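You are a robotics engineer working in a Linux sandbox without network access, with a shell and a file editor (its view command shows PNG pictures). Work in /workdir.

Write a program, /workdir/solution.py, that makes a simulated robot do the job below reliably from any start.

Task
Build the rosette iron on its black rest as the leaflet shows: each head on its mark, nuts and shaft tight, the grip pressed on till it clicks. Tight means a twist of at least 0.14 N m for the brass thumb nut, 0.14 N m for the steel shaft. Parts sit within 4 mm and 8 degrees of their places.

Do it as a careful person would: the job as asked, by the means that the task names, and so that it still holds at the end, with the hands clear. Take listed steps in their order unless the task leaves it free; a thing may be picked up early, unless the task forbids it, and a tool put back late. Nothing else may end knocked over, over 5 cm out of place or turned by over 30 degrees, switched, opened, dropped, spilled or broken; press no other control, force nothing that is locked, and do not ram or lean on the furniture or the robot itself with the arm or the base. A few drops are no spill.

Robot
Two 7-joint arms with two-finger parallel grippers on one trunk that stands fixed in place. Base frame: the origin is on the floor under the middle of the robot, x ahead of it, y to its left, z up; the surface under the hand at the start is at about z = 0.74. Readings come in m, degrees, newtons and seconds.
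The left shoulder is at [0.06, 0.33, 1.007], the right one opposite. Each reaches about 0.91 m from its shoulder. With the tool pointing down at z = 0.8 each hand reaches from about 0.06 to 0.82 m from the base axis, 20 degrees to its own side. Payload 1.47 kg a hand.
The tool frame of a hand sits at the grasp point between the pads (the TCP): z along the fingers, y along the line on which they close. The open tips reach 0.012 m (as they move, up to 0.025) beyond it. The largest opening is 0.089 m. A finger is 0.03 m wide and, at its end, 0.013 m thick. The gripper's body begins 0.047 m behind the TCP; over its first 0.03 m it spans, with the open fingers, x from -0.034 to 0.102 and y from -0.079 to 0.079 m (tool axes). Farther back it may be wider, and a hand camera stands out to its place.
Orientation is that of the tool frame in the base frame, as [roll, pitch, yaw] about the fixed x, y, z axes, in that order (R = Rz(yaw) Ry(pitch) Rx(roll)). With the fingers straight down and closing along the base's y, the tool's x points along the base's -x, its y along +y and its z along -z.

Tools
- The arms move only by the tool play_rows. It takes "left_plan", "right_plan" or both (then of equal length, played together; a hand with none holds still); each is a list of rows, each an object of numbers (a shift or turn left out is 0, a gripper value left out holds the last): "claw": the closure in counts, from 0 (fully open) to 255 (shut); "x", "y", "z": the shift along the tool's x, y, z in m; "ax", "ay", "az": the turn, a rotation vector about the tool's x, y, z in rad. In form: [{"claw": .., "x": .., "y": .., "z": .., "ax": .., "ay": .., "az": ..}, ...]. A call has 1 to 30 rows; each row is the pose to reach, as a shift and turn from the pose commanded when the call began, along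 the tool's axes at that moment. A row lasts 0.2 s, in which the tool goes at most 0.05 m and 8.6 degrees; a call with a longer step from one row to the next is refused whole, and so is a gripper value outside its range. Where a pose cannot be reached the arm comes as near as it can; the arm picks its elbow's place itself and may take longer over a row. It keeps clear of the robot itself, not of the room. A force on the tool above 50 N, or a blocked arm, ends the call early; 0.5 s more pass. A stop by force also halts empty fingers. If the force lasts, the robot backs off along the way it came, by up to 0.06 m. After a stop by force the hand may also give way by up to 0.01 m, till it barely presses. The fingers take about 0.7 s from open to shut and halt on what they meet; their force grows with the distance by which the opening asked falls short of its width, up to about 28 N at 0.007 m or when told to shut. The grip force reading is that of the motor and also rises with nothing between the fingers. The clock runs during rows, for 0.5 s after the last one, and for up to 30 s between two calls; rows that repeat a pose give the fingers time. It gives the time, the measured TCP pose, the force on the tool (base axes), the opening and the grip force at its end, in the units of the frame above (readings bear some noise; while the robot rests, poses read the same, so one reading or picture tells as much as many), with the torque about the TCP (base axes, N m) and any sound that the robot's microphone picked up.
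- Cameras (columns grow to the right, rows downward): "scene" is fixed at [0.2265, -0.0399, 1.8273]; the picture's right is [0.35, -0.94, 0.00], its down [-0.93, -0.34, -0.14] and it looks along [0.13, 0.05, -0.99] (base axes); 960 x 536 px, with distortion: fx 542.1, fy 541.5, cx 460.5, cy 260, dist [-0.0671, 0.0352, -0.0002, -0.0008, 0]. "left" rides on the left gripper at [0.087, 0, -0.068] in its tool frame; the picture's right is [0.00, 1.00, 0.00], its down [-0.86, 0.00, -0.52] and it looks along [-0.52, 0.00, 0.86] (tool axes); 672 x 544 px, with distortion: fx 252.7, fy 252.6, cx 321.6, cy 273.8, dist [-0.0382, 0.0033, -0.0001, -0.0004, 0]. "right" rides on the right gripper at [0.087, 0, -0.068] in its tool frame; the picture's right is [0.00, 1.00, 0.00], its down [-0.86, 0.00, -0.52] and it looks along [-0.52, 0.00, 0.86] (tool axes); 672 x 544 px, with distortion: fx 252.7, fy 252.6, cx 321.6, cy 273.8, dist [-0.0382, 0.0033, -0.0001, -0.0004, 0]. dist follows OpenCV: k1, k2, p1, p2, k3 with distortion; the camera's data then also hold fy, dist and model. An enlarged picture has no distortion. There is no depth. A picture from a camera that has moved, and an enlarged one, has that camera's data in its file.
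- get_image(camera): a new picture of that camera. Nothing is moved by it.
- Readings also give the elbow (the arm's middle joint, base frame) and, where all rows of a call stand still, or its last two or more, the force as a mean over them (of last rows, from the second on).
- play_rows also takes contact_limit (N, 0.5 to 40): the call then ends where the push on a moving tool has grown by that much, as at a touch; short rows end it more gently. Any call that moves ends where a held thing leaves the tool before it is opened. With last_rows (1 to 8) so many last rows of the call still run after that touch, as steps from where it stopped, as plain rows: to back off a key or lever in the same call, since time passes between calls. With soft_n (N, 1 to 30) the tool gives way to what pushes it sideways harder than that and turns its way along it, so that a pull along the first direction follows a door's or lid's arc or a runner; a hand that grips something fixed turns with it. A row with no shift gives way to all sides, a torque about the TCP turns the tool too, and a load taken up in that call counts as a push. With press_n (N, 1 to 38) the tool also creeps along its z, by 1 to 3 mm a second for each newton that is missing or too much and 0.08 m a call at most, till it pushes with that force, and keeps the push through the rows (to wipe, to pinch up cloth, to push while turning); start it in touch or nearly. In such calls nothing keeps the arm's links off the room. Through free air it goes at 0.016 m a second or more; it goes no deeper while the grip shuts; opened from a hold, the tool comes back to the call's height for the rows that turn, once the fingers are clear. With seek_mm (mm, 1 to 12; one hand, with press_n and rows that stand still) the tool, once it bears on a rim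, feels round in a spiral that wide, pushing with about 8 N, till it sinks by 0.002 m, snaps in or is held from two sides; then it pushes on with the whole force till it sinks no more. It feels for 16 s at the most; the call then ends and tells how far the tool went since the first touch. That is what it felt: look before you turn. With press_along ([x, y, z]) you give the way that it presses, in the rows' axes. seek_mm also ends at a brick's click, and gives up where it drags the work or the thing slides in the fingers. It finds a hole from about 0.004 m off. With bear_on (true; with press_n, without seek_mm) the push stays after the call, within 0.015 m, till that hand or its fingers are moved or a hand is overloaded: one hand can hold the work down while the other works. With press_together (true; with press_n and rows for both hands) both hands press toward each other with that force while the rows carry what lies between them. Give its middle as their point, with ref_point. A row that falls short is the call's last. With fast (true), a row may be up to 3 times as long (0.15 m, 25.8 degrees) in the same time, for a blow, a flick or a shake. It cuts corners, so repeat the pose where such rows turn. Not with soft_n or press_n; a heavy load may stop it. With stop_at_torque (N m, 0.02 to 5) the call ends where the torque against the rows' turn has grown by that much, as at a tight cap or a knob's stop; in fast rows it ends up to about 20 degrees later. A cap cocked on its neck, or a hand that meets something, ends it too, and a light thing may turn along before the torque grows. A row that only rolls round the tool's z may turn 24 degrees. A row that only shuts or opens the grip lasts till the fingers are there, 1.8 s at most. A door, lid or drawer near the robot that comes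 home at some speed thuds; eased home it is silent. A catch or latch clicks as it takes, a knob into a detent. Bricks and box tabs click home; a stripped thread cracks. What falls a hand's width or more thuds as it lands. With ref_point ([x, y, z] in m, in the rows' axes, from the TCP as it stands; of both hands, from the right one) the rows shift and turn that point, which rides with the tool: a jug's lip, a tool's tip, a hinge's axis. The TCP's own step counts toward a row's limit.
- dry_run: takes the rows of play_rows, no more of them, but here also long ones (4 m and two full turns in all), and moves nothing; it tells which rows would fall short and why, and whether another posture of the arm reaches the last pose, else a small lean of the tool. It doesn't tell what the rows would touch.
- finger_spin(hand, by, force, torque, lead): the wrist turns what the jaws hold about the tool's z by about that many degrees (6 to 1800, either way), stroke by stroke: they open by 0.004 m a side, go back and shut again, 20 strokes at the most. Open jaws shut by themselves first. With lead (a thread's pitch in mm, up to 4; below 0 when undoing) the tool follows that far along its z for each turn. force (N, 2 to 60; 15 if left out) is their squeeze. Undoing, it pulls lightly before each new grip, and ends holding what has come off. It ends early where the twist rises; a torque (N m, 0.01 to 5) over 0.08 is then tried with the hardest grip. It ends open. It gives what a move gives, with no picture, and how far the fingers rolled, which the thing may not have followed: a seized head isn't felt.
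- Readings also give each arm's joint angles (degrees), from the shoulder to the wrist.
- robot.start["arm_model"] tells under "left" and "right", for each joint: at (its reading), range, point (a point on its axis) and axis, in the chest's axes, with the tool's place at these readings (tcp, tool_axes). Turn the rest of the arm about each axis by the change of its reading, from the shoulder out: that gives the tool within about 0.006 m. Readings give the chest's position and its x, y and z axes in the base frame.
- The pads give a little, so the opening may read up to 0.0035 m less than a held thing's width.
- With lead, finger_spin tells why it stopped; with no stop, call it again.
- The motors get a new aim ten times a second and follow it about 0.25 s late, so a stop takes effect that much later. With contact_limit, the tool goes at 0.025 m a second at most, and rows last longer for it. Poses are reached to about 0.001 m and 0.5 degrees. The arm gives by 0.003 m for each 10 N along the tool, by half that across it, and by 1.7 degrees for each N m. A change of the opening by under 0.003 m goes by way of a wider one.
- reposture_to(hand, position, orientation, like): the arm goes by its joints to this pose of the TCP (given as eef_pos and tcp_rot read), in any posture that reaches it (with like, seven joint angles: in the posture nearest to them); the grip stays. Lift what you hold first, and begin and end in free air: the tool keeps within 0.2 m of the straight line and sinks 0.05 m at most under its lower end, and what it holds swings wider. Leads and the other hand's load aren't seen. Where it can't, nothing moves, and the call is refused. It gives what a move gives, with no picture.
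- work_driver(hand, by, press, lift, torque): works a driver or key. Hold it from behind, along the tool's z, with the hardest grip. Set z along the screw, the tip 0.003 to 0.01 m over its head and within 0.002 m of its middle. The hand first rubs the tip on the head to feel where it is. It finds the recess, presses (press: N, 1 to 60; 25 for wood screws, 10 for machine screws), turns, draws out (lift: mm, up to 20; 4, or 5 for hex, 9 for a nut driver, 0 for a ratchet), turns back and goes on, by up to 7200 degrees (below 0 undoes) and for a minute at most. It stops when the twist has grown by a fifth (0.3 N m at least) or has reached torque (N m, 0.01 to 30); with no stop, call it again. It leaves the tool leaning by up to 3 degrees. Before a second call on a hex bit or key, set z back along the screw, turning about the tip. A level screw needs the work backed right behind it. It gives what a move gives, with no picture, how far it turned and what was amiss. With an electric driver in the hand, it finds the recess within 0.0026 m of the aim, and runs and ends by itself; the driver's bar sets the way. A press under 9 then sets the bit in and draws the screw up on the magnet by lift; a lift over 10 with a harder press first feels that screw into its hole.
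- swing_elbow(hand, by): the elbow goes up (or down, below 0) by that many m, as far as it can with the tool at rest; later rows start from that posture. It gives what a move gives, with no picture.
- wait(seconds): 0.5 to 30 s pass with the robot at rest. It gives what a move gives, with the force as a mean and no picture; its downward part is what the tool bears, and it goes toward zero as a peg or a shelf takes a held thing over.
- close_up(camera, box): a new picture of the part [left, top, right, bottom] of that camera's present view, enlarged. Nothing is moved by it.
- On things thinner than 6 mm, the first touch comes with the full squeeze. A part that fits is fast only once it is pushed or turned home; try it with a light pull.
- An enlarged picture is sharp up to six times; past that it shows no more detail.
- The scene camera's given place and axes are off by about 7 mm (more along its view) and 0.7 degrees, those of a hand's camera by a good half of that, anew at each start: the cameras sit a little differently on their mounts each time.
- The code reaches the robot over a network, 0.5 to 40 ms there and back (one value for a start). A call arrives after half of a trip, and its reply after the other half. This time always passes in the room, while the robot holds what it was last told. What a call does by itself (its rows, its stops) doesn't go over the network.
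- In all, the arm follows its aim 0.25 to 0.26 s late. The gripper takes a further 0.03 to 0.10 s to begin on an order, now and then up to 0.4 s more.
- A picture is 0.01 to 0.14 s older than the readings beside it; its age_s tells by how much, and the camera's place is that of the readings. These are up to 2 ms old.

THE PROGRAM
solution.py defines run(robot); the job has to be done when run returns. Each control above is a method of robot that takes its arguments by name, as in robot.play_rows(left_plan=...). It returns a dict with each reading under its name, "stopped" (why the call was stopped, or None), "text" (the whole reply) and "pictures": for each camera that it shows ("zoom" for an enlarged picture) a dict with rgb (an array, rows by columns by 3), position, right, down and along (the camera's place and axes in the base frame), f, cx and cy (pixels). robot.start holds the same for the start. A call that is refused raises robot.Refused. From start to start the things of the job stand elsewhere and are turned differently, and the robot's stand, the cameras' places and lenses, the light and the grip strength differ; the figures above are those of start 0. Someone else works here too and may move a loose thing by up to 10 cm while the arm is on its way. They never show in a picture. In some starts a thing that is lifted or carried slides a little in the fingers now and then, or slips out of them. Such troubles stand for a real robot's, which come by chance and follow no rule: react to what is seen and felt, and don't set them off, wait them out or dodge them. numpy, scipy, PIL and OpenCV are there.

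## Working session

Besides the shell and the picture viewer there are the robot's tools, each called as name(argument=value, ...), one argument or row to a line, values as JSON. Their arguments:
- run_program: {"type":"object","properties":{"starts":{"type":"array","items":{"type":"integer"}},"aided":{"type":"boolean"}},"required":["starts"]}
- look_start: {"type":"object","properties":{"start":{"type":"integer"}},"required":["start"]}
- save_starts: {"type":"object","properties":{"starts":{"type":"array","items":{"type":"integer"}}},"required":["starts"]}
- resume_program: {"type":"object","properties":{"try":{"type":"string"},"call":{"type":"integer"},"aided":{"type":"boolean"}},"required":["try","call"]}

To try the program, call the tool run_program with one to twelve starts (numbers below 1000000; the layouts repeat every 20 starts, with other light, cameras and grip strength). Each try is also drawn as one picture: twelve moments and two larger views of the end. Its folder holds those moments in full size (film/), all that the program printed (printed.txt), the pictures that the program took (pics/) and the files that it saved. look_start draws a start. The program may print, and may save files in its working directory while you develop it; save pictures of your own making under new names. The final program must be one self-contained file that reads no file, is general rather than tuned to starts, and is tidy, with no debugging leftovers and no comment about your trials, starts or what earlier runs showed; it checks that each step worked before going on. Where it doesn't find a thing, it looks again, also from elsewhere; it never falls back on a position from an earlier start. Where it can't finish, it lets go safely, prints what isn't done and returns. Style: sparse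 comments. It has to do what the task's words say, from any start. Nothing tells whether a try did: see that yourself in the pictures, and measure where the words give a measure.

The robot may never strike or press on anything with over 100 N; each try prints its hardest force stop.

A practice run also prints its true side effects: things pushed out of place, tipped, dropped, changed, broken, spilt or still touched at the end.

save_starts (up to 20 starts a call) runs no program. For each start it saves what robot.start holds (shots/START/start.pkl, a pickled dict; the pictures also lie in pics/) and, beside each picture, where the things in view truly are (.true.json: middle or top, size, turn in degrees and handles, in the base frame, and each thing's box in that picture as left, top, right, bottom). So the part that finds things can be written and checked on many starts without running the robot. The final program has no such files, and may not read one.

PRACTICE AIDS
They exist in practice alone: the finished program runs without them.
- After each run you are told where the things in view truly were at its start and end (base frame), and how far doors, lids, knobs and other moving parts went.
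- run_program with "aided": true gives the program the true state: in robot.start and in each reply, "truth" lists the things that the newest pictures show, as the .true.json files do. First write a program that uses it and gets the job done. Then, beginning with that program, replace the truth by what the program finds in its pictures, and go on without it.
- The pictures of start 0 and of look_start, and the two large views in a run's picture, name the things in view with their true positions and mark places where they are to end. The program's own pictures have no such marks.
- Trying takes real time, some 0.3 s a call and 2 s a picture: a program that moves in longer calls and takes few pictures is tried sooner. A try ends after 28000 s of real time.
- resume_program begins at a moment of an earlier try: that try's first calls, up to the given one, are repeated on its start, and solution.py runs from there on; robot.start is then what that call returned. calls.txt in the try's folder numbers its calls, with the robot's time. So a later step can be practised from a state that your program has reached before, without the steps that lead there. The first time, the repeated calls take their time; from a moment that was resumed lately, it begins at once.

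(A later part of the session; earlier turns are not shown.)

```bash
cd /workdir && cat src/e_bench.py src/f_cell.py
```

```text
# ---------------------------------------------------------------- what stands on the bench

class Thing:
    def __init__(self, kind, pose, score=1.0):
        self.kind, self.pose, self.score, self.shape = kind, pose, score, SHAPES[kind]
        self.blocked = []

    @property
    def middle(self):
        return self.pose.out([0, 0, self.shape.height / 2])

    def bounds(self, margin):
        cloud = self.pose.out(self.shape.cloud[::7])
        return np.vstack([cloud + margin * way for way in np.vstack([np.eye(3)[:2], -np.eye(3)[:2]])])

    def covers(self, place, margin):
        return distances(self.pose.out(self.shape.cloud[::3]), [place]).min() < margin


def hand_hull(gap, shut):
    """Points on the underside of the closing fingers, the body, camera and wrist, in the tool's axes."""
    tip, inner, outer = finger_tip(shut) / MM, shut / 2 / MM, gap / 2 / MM
    boxes = [(-15, 15, inner, outer + 9, tip), (-15, 15, inner, outer + 16, tip - 14),
             (-20, 20, inner, outer + 28, tip - 36), (-20, 20, inner, min(outer + 42, 82), tip - 48),
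             (-38, 40, 0, 82, -45), (40, 114, 0, 30, -50), (-70, 70, 0, 70, -130), (-110, 110, 0, 110, -200)]
    points = []
    for x0, x1, y0, y1, z in boxes:
        step = 4 if z > -100 else 20
        x, y = np.meshgrid(*(np.linspace(a, b, int((b - a) / step) + 2) for a, b in ((x0, x1), (y0, y1))))
        points += [np.c_[x.ravel(), side * y.ravel(), np.full(x.size, z)] for side in (-1, 1)]
    return np.vstack(points) * MM


class Bench:
    def __init__(self, rest):
        self.rest = rest
        self.low, self.high = rest.p[:2] + [-0.24, -0.55], rest.p[:2] + [0.42, 0.55]
        self.grid = Grid(self.low - 0.15, self.high + 0.15, 2 * MM)
        self.ground = {name: np.zeros(self.grid.shape, np.uint8) for name in ('wood', 'green', 'blue', 'paper')}
        self.fixed = np.full(self.grid.shape, BENCH, np.float32)
        self.loose, self.built = [], {}

    def note_ground(self, search):
        cells = search.grid.cell(self.grid.points(0)).astype(np.float32)
        for name, mask in self.ground.items():
            seen = search.paper if name == 'paper' else (search.tone(name, 0) > 0.5) & search.open
            mask |= cv2.remap(seen.astype(np.uint8), cells[..., 0], cells[..., 1], cv2.INTER_NEAREST)
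        blue = tidy(self.ground['blue'], 3, 25)
        raised = 5.5 * tidy(self.ground['green'], 5, 9) + 9.0 * blue + 66.0 * cv2.erode(blue, disc(13))
        self.fixed = (BENCH + np.maximum(raised * MM, self.leaflet())).astype(np.float32)

    def leaflet(self):
        """Heights of the leaflet, which leans back from a straight foot behind the rest."""
        places = self.grid.points(0)[..., :2]
        paper = (self.ground['paper'] > 0) & (places[..., 0] > self.rest.p[0] + 0.1)
        paper &= np.abs(places[..., 1] - self.rest.p[1]) < 0.42
        rows = np.nonzero(paper.any(1))[0]
        if len(rows) < 40:
            return 0
        front = self.grid.place(np.c_[paper[rows].argmax(1), rows])
        best = (0, None, None)
        for angle in np.arange(-30, 30.1, 0.5):
            depth = front @ polar(1, angle * DEG)
            near = np.abs(depth[::5, None] - depth) < 3 * MM
            inliers = near[near.sum(1).argmax()]
            best = max(best, (inliers.sum(), angle, front[inliers]), key=lambda b: b[0])
        back, along = polar(1, best[1] * DEG), polar(1, (best[1] + 90) * DEG)
        depth, span = places @ back - np.median(best[2] @ back) + 6 * MM, best[2] @ along
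        within = (places @ along > span.min() - 8 * MM) & (places @ along < span.max() + 8 * MM)
        return np.clip(2.1 * depth, 0, 0.27) * within

    def on_rest(self, place, margin=0.0):
        return np.abs(self.rest.into([*place[:2], BENCH])[:2]).max() < 0.08 + margin

    def heights(self, without=None):
        heights = self.fixed.copy()
        corners = self.rest.out(np.array([[1, 1, 0], [1, -1, 0], [-1, -1, 0], [-1, 1, 0]]) * 0.08)
        cv2.fillConvexPoly(heights, np.int32(np.round(self.grid.cell(corners))), BENCH + 13 * MM)
        for thing in self.loose + list(self.built.values()):
            if thing is not without:
                cloud = thing.pose.out(thing.shape.cloud)
                cells = np.clip(np.round(self.grid.cell(cloud)).astype(int), 0, np.array(self.grid.shape[::-1]) - 1)
                np.maximum.at(heights, (cells[:, 1], cells[:, 0]), cloud[:, 2])
        return heights

    def crowding(self, hull, without=None):
        """A cost of tool poses: 0 with room all round, over 100 where the hand would hit something."""
        heights = self.heights(without)
        heights[self.grid.points(0)[..., 1] > self.high[1] - 0.02] = 2
        grown = np.dstack([cv2.dilate(heights, disc(cells)) for cells in (3, 5, 9, 15)])
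        margin = np.where(hull[:, 2] > 0.015, MM, 4 * MM)

        def cost(tool):
            points = tool.out(hull)
            hits = (self.grid.read(grown, points) > (points[:, 2] - margin)[:, None]).sum(0)
            return ((hits > 0) + 0.002 * np.minimum(hits, 200)) @ [100, 30, 10, 4]
        return cost

    def headroom(self, a, b, drop, radius):
        """The TCP height for going from a to b with something that hangs drop below it."""
        heights = cv2.dilate(self.heights(), np.ones((3, 3)))[::3, ::3]
        places = self.grid.points(0)[::3, ::3, :2] - a[:2]
        way = (b - a)[:2]
        share = np.clip(places @ way / max(way @ way, 1e-9), 0, 1)
        away = np.linalg.norm(places - share[..., None] * way, axis=2)
        low = max(heights[away < radius + 0.02].max(initial=0), BENCH + 0.092) + drop
        return max(low, heights[away < 0.125].max(initial=0) - 0.045) + 0.015

    def free_spot(self, near, radius, allowed):
        """The nearest level, empty place for a thing of this radius."""
        taken = (self.heights() > BENCH + 7 * MM).astype(np.uint8)
        room = cv2.distanceTransform(1 - taken, cv2.DIST_L2, 3) * self.grid.step
        places = self.grid.points(BENCH)
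        cost = np.linalg.norm(places[..., :2] - near[:2], axis=2) + 3 * np.maximum(radius + 0.05 - room, 0)
        wood, green = tidy(self.ground['wood'], 3, 5), tidy(self.ground['green'], 5, 3)
        size = disc(2 * (radius + 0.015) / self.grid.step)
        level = cv2.erode(wood & (1 - green), size) | cv2.erode(green, size)
        cost[(level == 0) | (room < radius + 0.015)] = np.inf
        for k in np.argsort(cost, axis=None)[:20000:10]:
            place = places.reshape(-1, 3)[k]
            if np.isfinite(cost.flat[k]) and allowed(place):
                return place + UP * 8 * MM * green.flat[k]
        raise Trouble('there is no free place to put it down')


# ---------------------------------------------------------------- looking round

# how many, least match, then in mm: height of the pinch, reach of the tips beyond it, opening before, width
Part = namedtuple('Part', 'count least pinch depth opening width')
PARTS = {'cross': Part(1, 0.35, 11, 4.7, 40, 20)} | {kind: Part(1, 0.38, 32, 12, 36, 12) for kind in HEADS} | {
    'guard': Part(1, 0.36, 5, 2.8, 76, 56), 'grip': Part(1, 0.29, 58, 18, 48, 27),
    'shaft': Part(1, 0.32, 47, 9.3, 36, 13), 'nut': Part(4, 0.24, 6, 3.4, 36, 21)}


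class Cell:
    """The two arms, and what they have seen of the bench."""

    def __init__(self, robot):
        self.robot = robot
        self.arms = [Arm(robot, hand) for hand in ('left', 'right')]
        self.bench = None

    def set_up(self):
        for arm in self.arms:
            arm.reposture(pointing_down([0.44, arm.pose.p[1] + 0.08 * arm.side, 1.04], 90 * arm.side))
        self.bench = Bench(self.spot_rest())
        for arm, away in zip(self.arms, (0.34, -0.48)):
            arm.home = pointing_down([0.42, self.bench.rest.p[1] + away, 1.04], 0)
        for arm in self.arms[::-1]:
            self.take_turn(arm)
            self.set_camera(arm)
            self.survey(arm)
        self.bench.rest = self.arms[0].rest

    def spot_rest(self):
        for shift in (0, -0.06, 0.12):
            for arm in self.arms:
                arm.move(Pose(arm.aim.p + [shift, 0, 0], arm.aim.R))
                rest = find_rest(arm.look(arm.aim.out(lattice(np.eye(3), 300, 300, 0, step=0.3) + [-0.1, 0, 0.3])))
                if rest is not None:
                    return rest
        raise Trouble('the rest was not found')

    def set_camera(self, arm):
        rest, views = self.bench.rest, []
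        yaw = arm.bearing(rest.p)
        corners = rest.out(lattice(np.eye(3), 80, 80, 0, step=0.08))
        for swing, lean, ahead, aside, height in ((-80, 0, 0, 0, 0.13), (-40, 0, 0, 0.1, 0.2), (0, 0, -0.07, 0, 0.26),
                                                  (0, 22, -0.03, 0, 0.17), (40, 0, 0, -0.1, 0.2), (80, 0, 0, 0, 0.13)):
            tool = pointing_down(rest.p + height * UP, yaw - swing * arm.side, lean)
            tool = Pose(tool.out([ahead, -aside * arm.side, 0]), tool.R)
            while arm.spare_reach(tool) < 0.02:
                tool.p -= 0.01 * unit((tool.p - arm.shoulder) * [1, 1, 0])
            self.travel(arm, tool, gap=0.088)
            views.append(arm.look(corners))
        arm.mount, arm.rest, _ = calibrate(views)

    def survey(self, arm, shift=0.0, yaw=-80):
        for dx, dy in ((0, 0.09), (0.2, 0.09), (0.2, 0.33), (0, 0.33)):
            place = self.bench.rest.p + [dx - 0.04 + shift, (dy + shift) * arm.side, 0]
            self.take_stock(self.look_over(arm, place, 0.35, yaw * arm.side))

    def take_turn(self, arm):
        """Gets the other arm out of the way."""
        other = self.arms[arm is self.arms[0]]
        if np.linalg.norm(other.aim.p - other.home.p) > 0.01:
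            self.travel(other, other.home)
        arm.straighten_elbow()

    def travel(self, arm, goal, gap=None):
        """Up, across and down."""
        drop, radius = 0.025, 0.06
        if arm.load:
            drop = max(drop, *((tool.p - (tool * arm.load.pose).out(arm.load.shape.cloud))[:, 2].max()
                               for tool in (arm.aim, goal)))
        z = self.bench.headroom(arm.aim.p, goal.p, drop, radius)
        arm.move(*(pose.raised(z - pose.p[2]) for pose in (arm.aim, goal) if pose.p[2] < z - MM), goal, gap=gap)

    def choose(self, arm, options, hull, without=None):
        """The best of (cost, tool pose) that is in reach and has room."""
        crowding, best = self.bench.crowding(hull, without), (100, None)
        for cost, tool in sorted(options, key=lambda option: option[0]):
            if cost >= best[0]:
                break
            if abs(arm.twist(tool)) < 155 and arm.spare_reach(tool) > 0.008:
                cost += crowding(tool)
                if cost < best[0] and arm.posture(tool) is not None:
                    best = cost, tool
        if best[1] is None:
            raise Trouble(f'the {arm.hand} hand has no room or reach there')
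        return best[1]

    def look_over(self, arm, place, distance, yaw):
        """A wide picture from above, with the hand near this yaw."""
        back = Pose(np.array([0.17 * distance, 0, -distance]) - arm.camera.p)
        options = [(abs(swing) / 40 + abs(lean) / 4, pointing_down(place, yaw + swing, lean) * back)
                   for swing, lean in product(range(-180, 180, 20), (0, 12, 24, -12))]
        options = [(cost + 80 * max(0.3 - distances([tool.p], [arm.shoulder])[0, 0], 0), tool) for cost, tool in options]
        tool = self.choose(arm, options, hand_hull(0.089, 0.02))
        self.travel(arm, tool)
        return arm.look((tool * back.inverse()).out(lattice(np.diag([0.8, 1, 1]), 100, 100, 0, step=0.1) * distance / 0.21))

    def take_stock(self, view):
        """Brings the list of loose parts up to date with a picture."""
        bench = self.bench
        search = Search(view, bench.low, bench.high)
        bench.note_ground(search)
        for thing in [t for t in bench.loose if view.sees(t.bounds(4 * MM)).all()]:
            pose = fit([view], thing.shape, thing.pose, (2, 2, 0.7, 1.5, 1.5, 3))[0]
            thing.pose, thing.score = pose, search.belief(thing.kind, pose)
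            if thing.score < 1:
                bench.loose.remove(thing)
        for kind in PARTS:
            if sum(thing.kind == kind for thing in bench.built.values()) < PARTS[kind].count:
                for guess in search.guesses(kind, 2 + 2 * (kind in ('shaft', 'grip')) + 4 * (kind == 'nut')):
                    self.consider(search, Thing(kind, guess))

    def consider(self, search, thing):
        rivals = [other for other in self.bench.loose if other.covers(thing.middle, 4 * MM)]
        if self.bench.on_rest(thing.middle) or any(r.score > 1.25 or r.kind == thing.kind for r in rivals):
            return
        starts = scan([search.view], thing.shape, [thing.pose], lattice(np.eye(3), 6, 6, 0), 2)
        thing.pose = best_fit([search.view], thing.shape, starts, (6, 6, 3, 5, 5, 6), keep=1)[0]
        thing.score = search.belief(thing.kind, thing.pose)
        if search.view.sees(thing.bounds(0)).mean() > 0.9 and thing.score > max([1] + [r.score for r in rivals]):
            self.bench.loose = [other for other in self.bench.loose if other not in rivals] + [thing]

    def candidates(self, kind):
        """The loose parts of this kind; it looks again if it knows of none."""
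        for shift, yaw in ((0.0, 80), (0.06, 0), (-0.03, -60), (None, None)):
            for arm in self.arms[::1 if kind in HEADS else -1]:
                found = [thing for thing in self.bench.loose if thing.kind == kind]
                if found:
                    return found
                if shift is not None:
                    self.take_turn(arm)
                    self.survey(arm, shift, yaw)
        raise Trouble(f'the {kind} was not found')
```

```bash
cd /workdir && cat src/g_hands.py src/h_job.py
```

```text
# ---------------------------------------------------------------- handling parts

def grasp(kind, yaw, lean=0, shift=0, lift=0):
    """The tool's pose in the frame of the part that it is to hold."""
    part = PARTS[kind]
    back = (part.depth - lift) * MM - finger_tip(part.width * MM)
    return pointing_down(UP * part.pinch * MM, yaw, lean) * Pose([shift * MM, 0, back])


def levelled(pose):
    return upright(pose.p, pose.yaw)


def askew(hold):
    return 180 - hold.tilt


class Handler(Cell):
    def fetch(self, kind, seat):
        """Takes a part of this kind, square in a hand that reaches the seat."""
        for _ in range(4):
            arm, thing = min(product(self.arms, self.candidates(kind)), key=lambda pair: self.effort(*pair, seat))
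            self.take_turn(arm)
            self.pick(arm, thing, seat)
            if askew(arm.load.pose) < 8 and self.spare(arm, seat.p) > 0:
                return arm
            self.set_down(arm, seat)
        raise Trouble(f'the {kind} could not be taken square')

    def spare(self, arm, place):
        """The arm's reach to spare over a place, less a safe distance from the other hand."""
        other = self.arms[arm is self.arms[0]]
        reach = arm.spare_reach(pointing_down(place + 0.12 * UP, 0))
        return min(reach - 0.015, arm.side * (place[1] - other.home.p[1]) - 0.27)

    def effort(self, arm, thing, seat):
        here, there = self.spare(arm, thing.pose.p), self.spare(arm, seat.p)
        parked = np.linalg.norm(arm.aim.p - arm.home.p) < 0.01
        return (2 * (here < 0) - 20 * min(here, 0) + (there < 0) - 3 * min(here, there, 0.08) + 0.1 * parked
                + 0.4 * (thing.pose.tilt > 20) + len(thing.blocked) - 0.5 * min(thing.score, 1.5))

    def plan_grasp(self, arm, thing, seat, leeway=0.0):
        kind, part, pose = thing.kind, PARTS[thing.kind], thing.pose.raised(leeway)
        uphill = np.arctan2(pose.R[2, 1], pose.R[2, 0]) / DEG
        yaws = np.arange(0, 360, 90) if kind == 'cross' else np.arange(0, 360, 15) + (uphill if pose.tilt > 15 else 0)
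        hull = hand_hull(part.opening * MM, part.width * MM)
        floor = pose.out(thing.shape.cloud)[:, 2].min() + MM
        options = []
        for yaw, lean in product(yaws, (0, -12, -24, *range(12, 97, 12))):
            tool = pose * grasp(kind, yaw, lean)
            if tool.tilt < 150:
                continue
            cost = abs(lean) / 3 + 12 * (lean != 0) + (180 - tool.tilt) / 5
            cost += abs(arm.twist(tool)) / 100 + abs(arm.twist(tool) - arm.twist(arm.aim)) / 80
            cost += 25 * sum(abs(wrap(split_turn(tool.R)[0] - yaw_hit, 180)) < 25 for yaw_hit in thing.blocked)
            if thing.shape.period == 360:
                cost += 60 * (abs(arm.twist(seat * grasp(kind, yaw))) > 140)
            for shift, lift in product((0, -4, 4, -8, 8), (0, 2)):
                tool = pose * grasp(kind, yaw, lean, shift, lift)
                if tool.out(hull[hull[:, 2] > 0.015])[:, 2].min() > floor:
                    options.append((cost + 1.5 * abs(shift) + 4 * lift, tool))
        return self.choose(arm, options, hull, thing)

    def short_of(self, tool, thing):
        """The pose from which the fingers go in."""
        top = max(thing.pose.out(thing.shape.cloud)[:, 2].max() + 0.01, BENCH + 0.05)
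        lowest = tool.out([[-0.015, 0, 0.024], [0.015, 0, 0.024]])[:, 2].min()
        return tool * Pose([0, 0, (top - lowest) / tool.R[2, 2]])

    def measure(self, views, thing):
        """Fits a loose part to two views; a nut may lean or stand on edge."""
        shape = thing.shape
        starts = [thing.pose] + scan(views, shape, [thing.pose], lattice(np.eye(3), 3, 3, 5), 2)
        pose, score = best_fit(views, shape, starts, (4, 4, 4, 6, 6, 6), keep=2)
        if thing.kind == 'nut' and score < 0.4:
            tipped = [turn(np.r_[polar(tilt * DEG, way * DEG), 0])
                      for tilt, last in ((25, 360), (45, 360), (90, 180)) for way in range(0, last, 30)]
            tipped = [Pose([*thing.middle[:2], BENCH + 0.012], R) * Pose([0, 0, -0.006]) for R in tipped]
            starts = scan(views, shape, tipped, lattice(np.eye(3), 6, 6, 6, step=1.5 * MM), 8)
            other, other_score = best_fit(views, shape, starts, (4, 4, 4, 12, 12, 12))
            if other_score > score + 0.03:
                pose, score = other, other_score
        flat = pose.tilt < (8 if thing.kind == 'nut' else 2)
        if flat:
            pose, score = fit(views, shape, levelled(pose), (2, 2, 2, 0.01, 0.01, 3), blurs=(0.5, 0.35, 0.22))
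        return pose, score

    def pick(self, arm, thing, seat):
        part = PARTS[thing.kind]
        tool = self.plan_grasp(arm, thing, seat, 0.01)
        wide = self.look_over(arm, thing.middle, 0.27, split_turn(tool.R)[0])
        self.take_stock(wide)
        if thing not in self.bench.loose:
            raise Trouble(f'the {thing.kind} is not where it was')
        self.travel(arm, self.short_of(self.plan_grasp(arm, thing, seat, 0.01), thing), gap=part.opening * MM)
        pose, score = self.measure([wide, arm.look(thing.bounds(0.01))], thing)
        if score < 0.85 * part.least:
            self.bench.loose.remove(thing)
            self.take_stock(self.look_over(arm, thing.middle, 0.33, split_turn(arm.aim.R)[0]))
            raise Trouble(f'the {thing.kind} is not where it was')
        thing.pose = pose
        tool = self.plan_grasp(arm, thing, seat)
        above = self.short_of(tool, thing)
        if np.linalg.norm(turn_of(above.R @ arm.aim.R.T)) > 20 * DEG:
            self.travel(arm, above)
        else:
            arm.move(above, settle=1)
        if arm.touch(tool, 4, 4 * MM) and np.linalg.norm(arm.pose.p - tool.p) > 1.5 * MM:
            thing.blocked.append(split_turn(tool.R)[0])
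            arm.move(above, step=0.02)
            raise Trouble(f'the fingers met something beside the {thing.kind}')
        arm.grip()
        if abs(arm.gap - part.width * MM) > 3.5 * MM:
            arm.grip(part.opening * MM)
            arm.move(above, step=0.02)
            raise Trouble(f'the fingers missed the {thing.kind}')
        hold = arm.pose.inverse() * thing.pose
        hold = Pose(hold.p, turn(np.cross(hold.R[:, 2], unit(hold.R[:, 2] * [1, 0, 1]))) @ hold.R)
        hold.p[1] = 0
        self.bench.loose.remove(thing)
        arm.load = Thing(thing.kind, hold)

    def placing(self, arm, seat):
        """The seat, turned by the part's symmetry to suit the wrist."""
        hold, width = arm.load.pose, PARTS[arm.load.kind].width * MM
        tools = [seat.spun(yaw) * hold.inverse() for yaw in range(0, 360, arm.load.shape.period or 15)]
        options = [(abs(arm.twist(tool)) / 100 + abs(arm.twist(tool) - arm.twist(arm.aim)) / 80, tool) for tool in tools]
        return self.choose(arm, options, hand_hull(width + 0.012, width)) * hold

    def present(self, arm, seat, height, around):
        """Brings the load over its seat and takes a picture of both."""
        self.travel(arm, (seat * arm.load.pose.inverse()).raised(height))
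        held = Thing(arm.load.kind, arm.pose * arm.load.pose)
        view = arm.look(np.vstack([held.bounds(4 * MM), around]))
        self.check_hold(arm, view)
        return view

    def check_hold(self, arm, view):
        """Finds how the load lies in the fingers; it may have slid."""
        load, axes = arm.load, view.tool.R
        guess = view.tool * load.pose
        pose, score = fit([view], load.shape, guess, (0.8, 0.3, 0.4, 0.5, 1, 2), axes)
        load.pose, load.score = view.tool.inverse() * pose, score

    def insert(self, arm, seat, entry, slack):
        """Lowers the load, which may first meet its mate entry above the seat, to within slack of it."""
        hold, nudge = arm.load.pose, np.zeros(3)
        for _ in range(3):
            tool = Pose(seat.p + nudge, seat.R) * hold.inverse()
            arm.move(tool.raised(entry + 3 * MM), step=0.02, settle=1)
            arm.touch(tool.raised(-2.5 * MM), 3, 2 * MM)
            off = (arm.pose * hold).p - seat.p
            if off[2] < slack:
                return
            nudge -= off * [0.7, 0.7, 0]
        arm.press(8, seek_mm=4)
        if (arm.pose * hold).p[2] - seat.p[2] > slack:
            arm.move(arm.aim.raised(entry + 0.01), step=0.01)
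            raise Trouble(f'the {arm.load.kind} did not go home')

    def release(self, arm):
        """Lets go and rises clear of the part."""
        thing = Thing(arm.load.kind, arm.pose * arm.load.pose)
        arm.grip(PARTS[thing.kind].width * MM + 0.012)
        arm.load = None
        arm.move(self.short_of(arm.aim, thing) * Pose([0, 0, -0.015]), step=0.025)
        return thing

    def set_down(self, arm, seat):
        """Stands the load on a free place from where it can be taken to the seat."""
        load = arm.load
        takers = [other for other in self.arms if self.spare(other, seat.p) > 0]

        def allowed(place):
            far = distances([place], [arm.shoulder])[0, 0] > 0.33
            return far and self.spare(arm, place) > 0.01 and any(self.spare(other, place) > 0.01 for other in takers)

        spot = self.bench.free_spot(arm.aim.p, load.shape.reach, allowed)
        lean = np.arctan2(load.pose.R[0, 2], -load.pose.R[2, 2]) / DEG
        if load.shape.height < 0.04 and abs(lean) > 28:
            lean = np.sign(lean) * max(abs(lean) - 42, 0)
        tool = pointing_down(spot, arm.bearing(spot), lean)
        cloud = (tool * load.pose).out(load.shape.cloud)
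        tool.p += spot - [*(tool * load.pose).p[:2], cloud[:, 2].min()]
        self.travel(arm, tool.raised(0.02))
        arm.touch(tool.raised(-0.008), 3, 2 * MM)
        thing = self.release(arm)
        thing.pose = levelled(Pose([*thing.middle[:2], spot[2]], thing.pose.R))
        self.bench.loose.append(thing)


# ---------------------------------------------------------------- the leaflet's steps

SHOULDER, CROSS_TOP, HUB_TOP, GUARD_SEAT = 0.046, 0.004, 0.018, 0.0555


class Job(Handler):
    def locate(self, view, name, spread=(1, 1, 0.2, 0.2, 0.2, 2)):
        """Refreshes the pose of a part that is already built in."""
        thing = self.bench.built[name]
        pose, score = fit([view], thing.shape, thing.pose, spread, blurs=(1.0, 0.6, 0.35, 0.22))
        if score > 0.6 * PARTS[thing.kind].least:
            thing.pose = pose
        return thing.pose

    def seat_head(self, kind):
        arm = self.fetch(kind, self.bench.rest * SEATS[kind])
        seat = self.placing(arm, arm.rest * SEATS[kind])
        self.present(arm, seat, 0.025, Thing(kind, seat).bounds(0))
        self.insert(arm, seat, 4 * MM, 1.8 * MM)
        head = self.release(arm)
        view = arm.look(head.bounds(5 * MM))
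        head.pose, score = fit([view], head.shape, head.pose, (1.5, 1.5, 0.7, 2, 2, 4))
        off = seat.inverse() * head.pose
        if score < 0.3 or np.linalg.norm(off.p) > 1.8 * MM or off.tilt > 2.5 or abs(off.yaw) > 3:
            self.bench.loose.append(head)
            raise Trouble(f'the {kind} head is not on its mark')
        head.pose = upright([*head.pose.p[:2], seat.p[2]], head.pose.yaw)
        self.bench.built[kind] = head

    def cross_seat(self):
        studs = np.array([self.bench.built[kind].pose.p for kind in HEADS])
        spokes = studs - studs.mean(0)
        yaw = np.angle(((spokes[:, 0] + 1j * spokes[:, 1]) ** 4).sum() * -1) / 4 / DEG
        return upright(studs.mean(0) + SHOULDER * UP, yaw)

    def lay_cross(self):
        arm = self.fetch('cross', self.cross_seat())
        seat = self.placing(arm, self.cross_seat())
        view = self.present(arm, seat, 0.045, np.vstack([self.bench.built[kind].bounds(0) for kind in HEADS]))
        for kind in HEADS:
            self.locate(view, kind)
        seat = self.placing(arm, self.cross_seat())
        self.insert(arm, seat, 20 * MM, 2 * MM)
        cross = self.bench.built['cross'] = self.release(arm)
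        cross.pose = seat
        self.locate(arm.look(cross.bounds(5 * MM)), 'cross')

    def screw_nut(self, kind):
        def seat():
            return upright(self.bench.built[kind].pose.p + (SHOULDER + CROSS_TOP) * UP)
        arm = self.fetch('nut', seat())
        view = self.present(arm, self.placing(arm, seat()), 0.05, self.bench.built[kind].bounds(0))
        self.locate(view, kind)
        self.insert(arm, self.placing(arm, seat()), 16 * MM, 12 * MM)
        self.screw(arm, seat(), 1.0, f'{kind} nut')
        self.locate(arm.look(self.bench.built[kind].bounds(5 * MM)), kind, (1, 1, 0.2, 0.2, 0.2, 8))

    def screw(self, arm, seat, pitch, name):
        kind = arm.load.kind
        z = (arm.pose * arm.load.pose).p[2]
        arm.grip(PARTS[kind].width * MM + 0.008)
        arm.load = None
        arm.move(Pose([*seat.p[:2], z]) * grasp(kind, split_turn(arm.aim.R)[0]), step=0.005)
        for _ in range(3):
            arm.call('finger_spin', hand=arm.hand, by=1800, lead=pitch, torque=0.2)
            arm.take_aim_from_readings()
            if 'stopped' in arm.reply['text']:
                break
        thing = self.bench.built[name] = Thing(kind, seat)
        arm.move(self.short_of(arm.aim, thing) * Pose([0, 0, -0.015]), step=0.025)

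    def screw_shaft(self):
        def seat():
            return upright(self.bench.built['cross'].pose.p + HUB_TOP * UP)
        arm = self.fetch('shaft', seat())
        view = self.present(arm, self.placing(arm, seat()), 0.03, self.bench.built['cross'].bounds(0))
        self.locate(view, 'cross')
        self.insert(arm, self.placing(arm, seat()), 12 * MM, 8 * MM)
        self.screw(arm, seat(), 1.25, 'shaft')
        self.locate(arm.look(self.bench.built['shaft'].bounds(5 * MM)), 'shaft')

    def shaft_seat(self, height):
        shaft = self.bench.built['shaft'].pose
        return upright(shaft.out(0.1 * UP) + (height - 0.1) * UP)

    def slide_guard(self):
        arm = self.fetch('guard', self.shaft_seat(GUARD_SEAT))
        seat = self.placing(arm, self.shaft_seat(GUARD_SEAT))
        self.locate(self.present(arm, seat, 0.1, self.bench.built['shaft'].bounds(0)), 'shaft')
        self.insert(arm, self.placing(arm, self.shaft_seat(GUARD_SEAT)), 47 * MM, 2.5 * MM)
        self.bench.built['guard'] = self.release(arm)

    def press_grip(self):
        height = GUARD_SEAT + 0.01
        arm = self.fetch('grip', self.shaft_seat(height))
        seat = self.placing(arm, self.shaft_seat(height))
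        self.present(arm, seat, 0.07, self.bench.built['guard'].bounds(0))
        self.insert(arm, self.placing(arm, self.shaft_seat(height)), 37 * MM, 25 * MM)
        for force in (10, 18, 26, 36):
            arm.press(force, rows=8)
            if 'click' in arm.reply['text']:
                break
        grip = self.bench.built['grip'] = self.release(arm)
        arm.look(grip.bounds(0.03))

    def steps(self):
        studs = sorted(HEADS, key=lambda kind: self.spare(self.arms[1], (self.bench.rest * SEATS[kind]).p))
        return ([(f'the {kind} head', self.seat_head, kind) for kind in HEADS] + [('the cross', self.lay_cross)]
                + [(f'the nut on the {kind} head', self.screw_nut, kind) for kind in studs]
                + [('the shaft', self.screw_shaft), ('the guard', self.slide_guard), ('the grip', self.press_grip)])

    def recover(self):
        for arm in self.arms:
            if arm.load and arm.gap > 3 * MM:
                self.set_down(arm, self.bench.rest)
            arm.load = None

    def persist(self, name, step, *arguments):
        for _ in range(6):
            try:
                self.recover()
                step(*arguments)
                return True
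            except (Trouble, self.robot.Refused) as trouble:
                print(f'{name}: {trouble}')
        return False

    def build(self):
        self.set_up()
        steps = self.steps()
        while steps and self.persist(*steps[0]):
            steps.pop(0)
        self.recover()
        for arm in self.arms:
            self.travel(arm, arm.home)
        print('Not done: ' + ', '.join(step[0] for step in steps) if steps else 'The iron is built.')


def run(robot):
    Job(robot).build()
```

```bash
cd /workdir && cat src/z_dev.py exp/x1.py; cat tools/sub.py
```

```text
# ================= development only
import pickle, time, traceback, sys
np.set_printoptions(precision=2, suppress=True, linewidth=200)
class Dev:
    out = None; views = []; t = 0; truth = []; n = 0
def say(*a):
    if Dev.out is None: Dev.out = open('trace.txt', 'w')
    print(f'[{Dev.n} {Dev.t:.0f}]', *a, file=Dev.out, flush=True)
def ps(p): return f'{np.round(p.p * 1000, 1)} yaw {p.yaw:.1f} tilt {p.tilt:.1f}'
class Spy:
    def __init__(s, robot): s.r = robot; s.start = robot.start; s.Refused = robot.Refused
    def __getattr__(s, name):
        def f(**kw):
            r = getattr(s.r, name)(**kw); Dev.n += 1; Dev.t = r.get('t', Dev.t)
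            if 'truth' in r and r['truth']: Dev.truth = r['truth']
            h = kw.get('hand') or ('left' if 'left_plan' in kw else 'right' if 'right_plan' in kw else None)
            extra = ' | '.join(x for x in r['text'].split('\n') if not x.startswith(('t:', 'left_', 'right_', 'chest', 'left joints', 'right joints', 'stops so', 'truth')))
            if h and name != 'dry_run':
                o = {k: v for k, v in kw.items() if not k.endswith('_plan') and k not in ('hand', 'like', 'position', 'orientation')}
                say('    ', h[0], name, len(kw.get(h + '_plan', [])), o or '', np.round(np.array(r[h + '_eef_pos']) * 1000, 1), r[h + '_tcp_rot'], 'F', r[h + '_wrist_force'], 'Mz', r[h + '_moment'][2], 'gap', r[h + '_finger_gap'], 'q', np.round(r[h + '_joint angles']).astype(int).tolist(), extra[:330].replace('the force on the tool changed by as much as was asked', 'TOUCH').replace('; the commanded pose now lies on the row\'s line, as far along as the tool', ''))
            return r
        return f
def hook(cls, name, after=None, before=None):
    old = getattr(cls, name) if isinstance(cls, type) else cls[name]
    def new(*a, **k):
        if before: before(*a, **k)
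        r = old(*a, **k)
        if after: after(r, *a, **k)
        return r
    if isinstance(cls, type): setattr(cls, name, new)
    else: cls[name] = new
def truth_of(kind, pose):
    c = pose.out([0, 0, SHAPES[kind].height / 2]); T = [t for t in Dev.truth if kind in t['name']]
    if not T: return ''
    t = min(T, key=lambda t: np.linalg.norm(c - t['centre']))
    return f"ERR {np.round((c - t['centre']) * 1000, 1)} tyaw {wrap(t['yaw'] + 90 - pose.yaw, SHAPES[kind].period or 1e-9):.1f} ttilt {t['tilt']}"
def note_view(v, arm, points):
    v.n = Dev.n
    fr = sys._getframe(2)
    Dev.views.append(dict(n=Dev.n, hand=arm.hand, tag=fr.f_code.co_name, pic={k: x for k, x in v.picture.items() if k != 'rgb'}, tool=(v.tool.p, v.tool.R), gap=v.gap, mount=arm.mount, gain=arm.gain,
        load=arm.load and (arm.load.kind, arm.load.pose.p, arm.load.pose.R), truth=Dev.truth, built={k: (t.kind, t.pose.p, t.pose.R) for k, t in (JOB[0].bench.built if JOB[0].bench else {}).items()},
        loose=[(t.kind, t.pose.p, t.pose.R, t.score) for t in (JOB[0].bench.loose if JOB[0].bench else [])], rest=arm.rest and (arm.rest.p, arm.rest.R)))
    say('  look', arm.hand, fr.f_code.co_name, 'f', v.f)
    pickle.dump(Dev.views, open('views.pkl', 'wb'))
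JOB = []
hook(Arm, 'look', note_view)
hook(Job, '__init__', lambda r, s, robot: JOB.append(s))
hook(globals(), 'calibrate', lambda r, v: say('CAL', r[0][:3] * 1e3, r[0][3:] / DEG, ps(r[1]), 'rms', round(r[2] * 1e3, 3)))
hook(Cell, 'take_stock', lambda r, s, v: say('  stock', ', '.join(f'{t.kind} {t.pose.p[0]:.3f} {t.pose.p[1]:.3f} {t.score:.2f}' for t in s.bench.loose)))
hook(Handler, 'measure', lambda r, s, v, t: say('  measure', t.kind, ps(r[0]), f'score {r[1]:.2f}', truth_of(t.kind, r[0])))
hook(Handler, 'check_hold', lambda r, s, arm, v: say('  hold', arm.load.kind, ps(arm.load.pose), f'score {arm.load.score:.2f}', truth_of(arm.load.kind, v.tool * arm.load.pose)), lambda s, arm, v: say('  prior', ps(arm.load.pose)))
hook(Handler, 'insert', lambda r, s, arm, seat, *a: say('  inserted off', ps(seat.inverse() * arm.pose * arm.load.pose)), lambda s, arm, seat, *a: say('  insert at', ps(seat)))
hook(Job, 'locate', lambda r, s, v, name, *a: say('  locate', name, ps(r), f'score {match(v, s.bench.built[name].shape, r):.2f}', truth_of(s.bench.built[name].kind, r)))
hook(Job, 'persist', lambda r, s, name, *a: (say('DONE' if r else 'FAILED', name, f'cpu {time.process_time():.0f}'), __builtins__['print'](f'{Dev.t:.0f}', 'ok' if r else 'FAILED', name) if not r else None), lambda s, name, *a: say('STEP', name))
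hook(Trouble, '__init__', lambda r, s, *a: say('TROUBLE', *a))
_run = run
def run(robot):
    try:
        _run(Spy(robot))
    except BaseException:
        say(traceback.format_exc()); raise
    finally:
        print('t', Dev.t, 'calls', Dev.n, 'cpu', round(time.process_time()))

# experiment: ways of screwing
def peek(arm, seat, tag):
    arm.look(seat.p + lattice(np.eye(3), 40, 40, 0, step=0.04) - 0.02 * UP)
    near = [t for t in Dev.truth if np.hypot(*(np.array(t['centre'][:2]) - seat.p[:2])) < 0.015 or 'rest' in t['name'] or 'cross' in t['name']]
    say('PEEK', tag, [(t['name'].split()[-2][:5] + t['name'].split()[-1][:3], t['centre'], t['yaw'], t['tilt']) for t in near])
def roll(arm, degrees, step=24, sink=0.0, lead=(), **options):
    n = int(np.ceil(abs(degrees) / step))
    rows = list(lead) + [{'az': degrees * DEG * k / n, 'z': sink * k / n} for k in range(1, n + 1)]
    before = arm.aim
    stopped = arm.play(rows, **options)
    if stopped: arm.take_aim_from_readings()
    else:
        arm.aim = before.spun(degrees) * Pose([0, 0, sink])
        if 'press_n' in options: arm.aim.p[2] = arm.pose.p[2]
    return stopped
COUNT = [0]
def screw(self, arm, seat, pitch, name):
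    kind = arm.load.kind; variant = COUNT[0] % 4 if kind == 'nut' else 4; COUNT[0] += 1
    z = (arm.pose * arm.load.pose).p[2]; wide = PARTS[kind].width * MM + 0.008
    arm.grip(wide); arm.load = None
    def centre(z, twist=None):
        yaw = split_turn(arm.aim.R)[0] if twist is None else arm.bearing(seat.p) + twist
        arm.move(Pose([*seat.p[:2], z]) * grasp(kind, yaw), step=0.005, settle=1)
    centre(z); peek(arm, seat, f'variant {variant} start')
    if variant == 3:
        for k in range(8):
            arm.call('finger_spin', hand=arm.hand, by=450, lead=pitch, torque=0.2); arm.take_aim_from_readings(); peek(arm, seat, k)
            if 'stopped' in arm.reply['text']: break
    else:
        press, last = {0: (3, 3), 1: (10, 20), 2: (None, 10), 4: (5, 10)}[variant]
        back = grasp(kind, 0).p[2]
        for k in range(14):
            roll(arm, -(120 - arm.twist(arm.aim)))
            centre(max(z, seat.p[2]))
            o = {'press_n': press} if press else {'sink': pitch * MM * 240 / 360}
            stopped = roll(arm, 240, lead=[{'claw': 255}], stop_at_torque=0.08, **o)
            z = arm.pose.p[2] - back
            if stopped:
                peek(arm, seat, f'{k} snug')
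                for torque in (0.12, 0.2):
                    arm.grip(wide)
                    if arm.twist(arm.aim) < -40: roll(arm, -100)
                    centre(seat.p[2])
                    stopped = roll(arm, 80, step=4, lead=[{'claw': 255}], stop_at_torque=torque, press_n=last)
                    peek(arm, seat, f'{k} tight {torque}')
            arm.grip(wide)
            if stopped: break
            peek(arm, seat, k)
    thing = self.bench.built[name] = Thing(kind, seat)
    arm.move(self.short_of(arm.aim, thing) * Pose([0, 0, -0.015]), step=0.025)
Job.screw = screw
def fingers(r, self, arm):
    pts = np.array([[x, y, z] for x in (-0.016, 0.016) for y in (-0.056, 0.056) for z in (-0.02, 0.014)])
    arm.move(pointing_down(arm.aim.p + [0, 0, 0.08], arm.bearing(arm.aim.p) - 70 * arm.side))
    def finger_open(): arm.look(arm.pose.out(pts))
    finger_open(); arm.grip(0.021); arm.grip(0.021)
    def finger_half(): arm.look(arm.pose.out(pts * [1, 0.4, 1] + [0, 0, 0.012]))
    finger_half(); arm.grip(0.088)
hook(Cell, 'set_camera', fingers)
def sub(f,a,b,n=1):
    f='/workdir/src/'+f
    s=open(f).read(); assert s.count(a)==n,(f,a,s.count(a)); open(f,'w').write(s.replace(a,b))
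def between(f,a,b,new):
    f='/workdir/src/'+f
    s=open(f).read(); i=s.index(a); j=s.index(b,i) if b else len(s); open(f,'w').write(s[:i]+new+s[j:])
```

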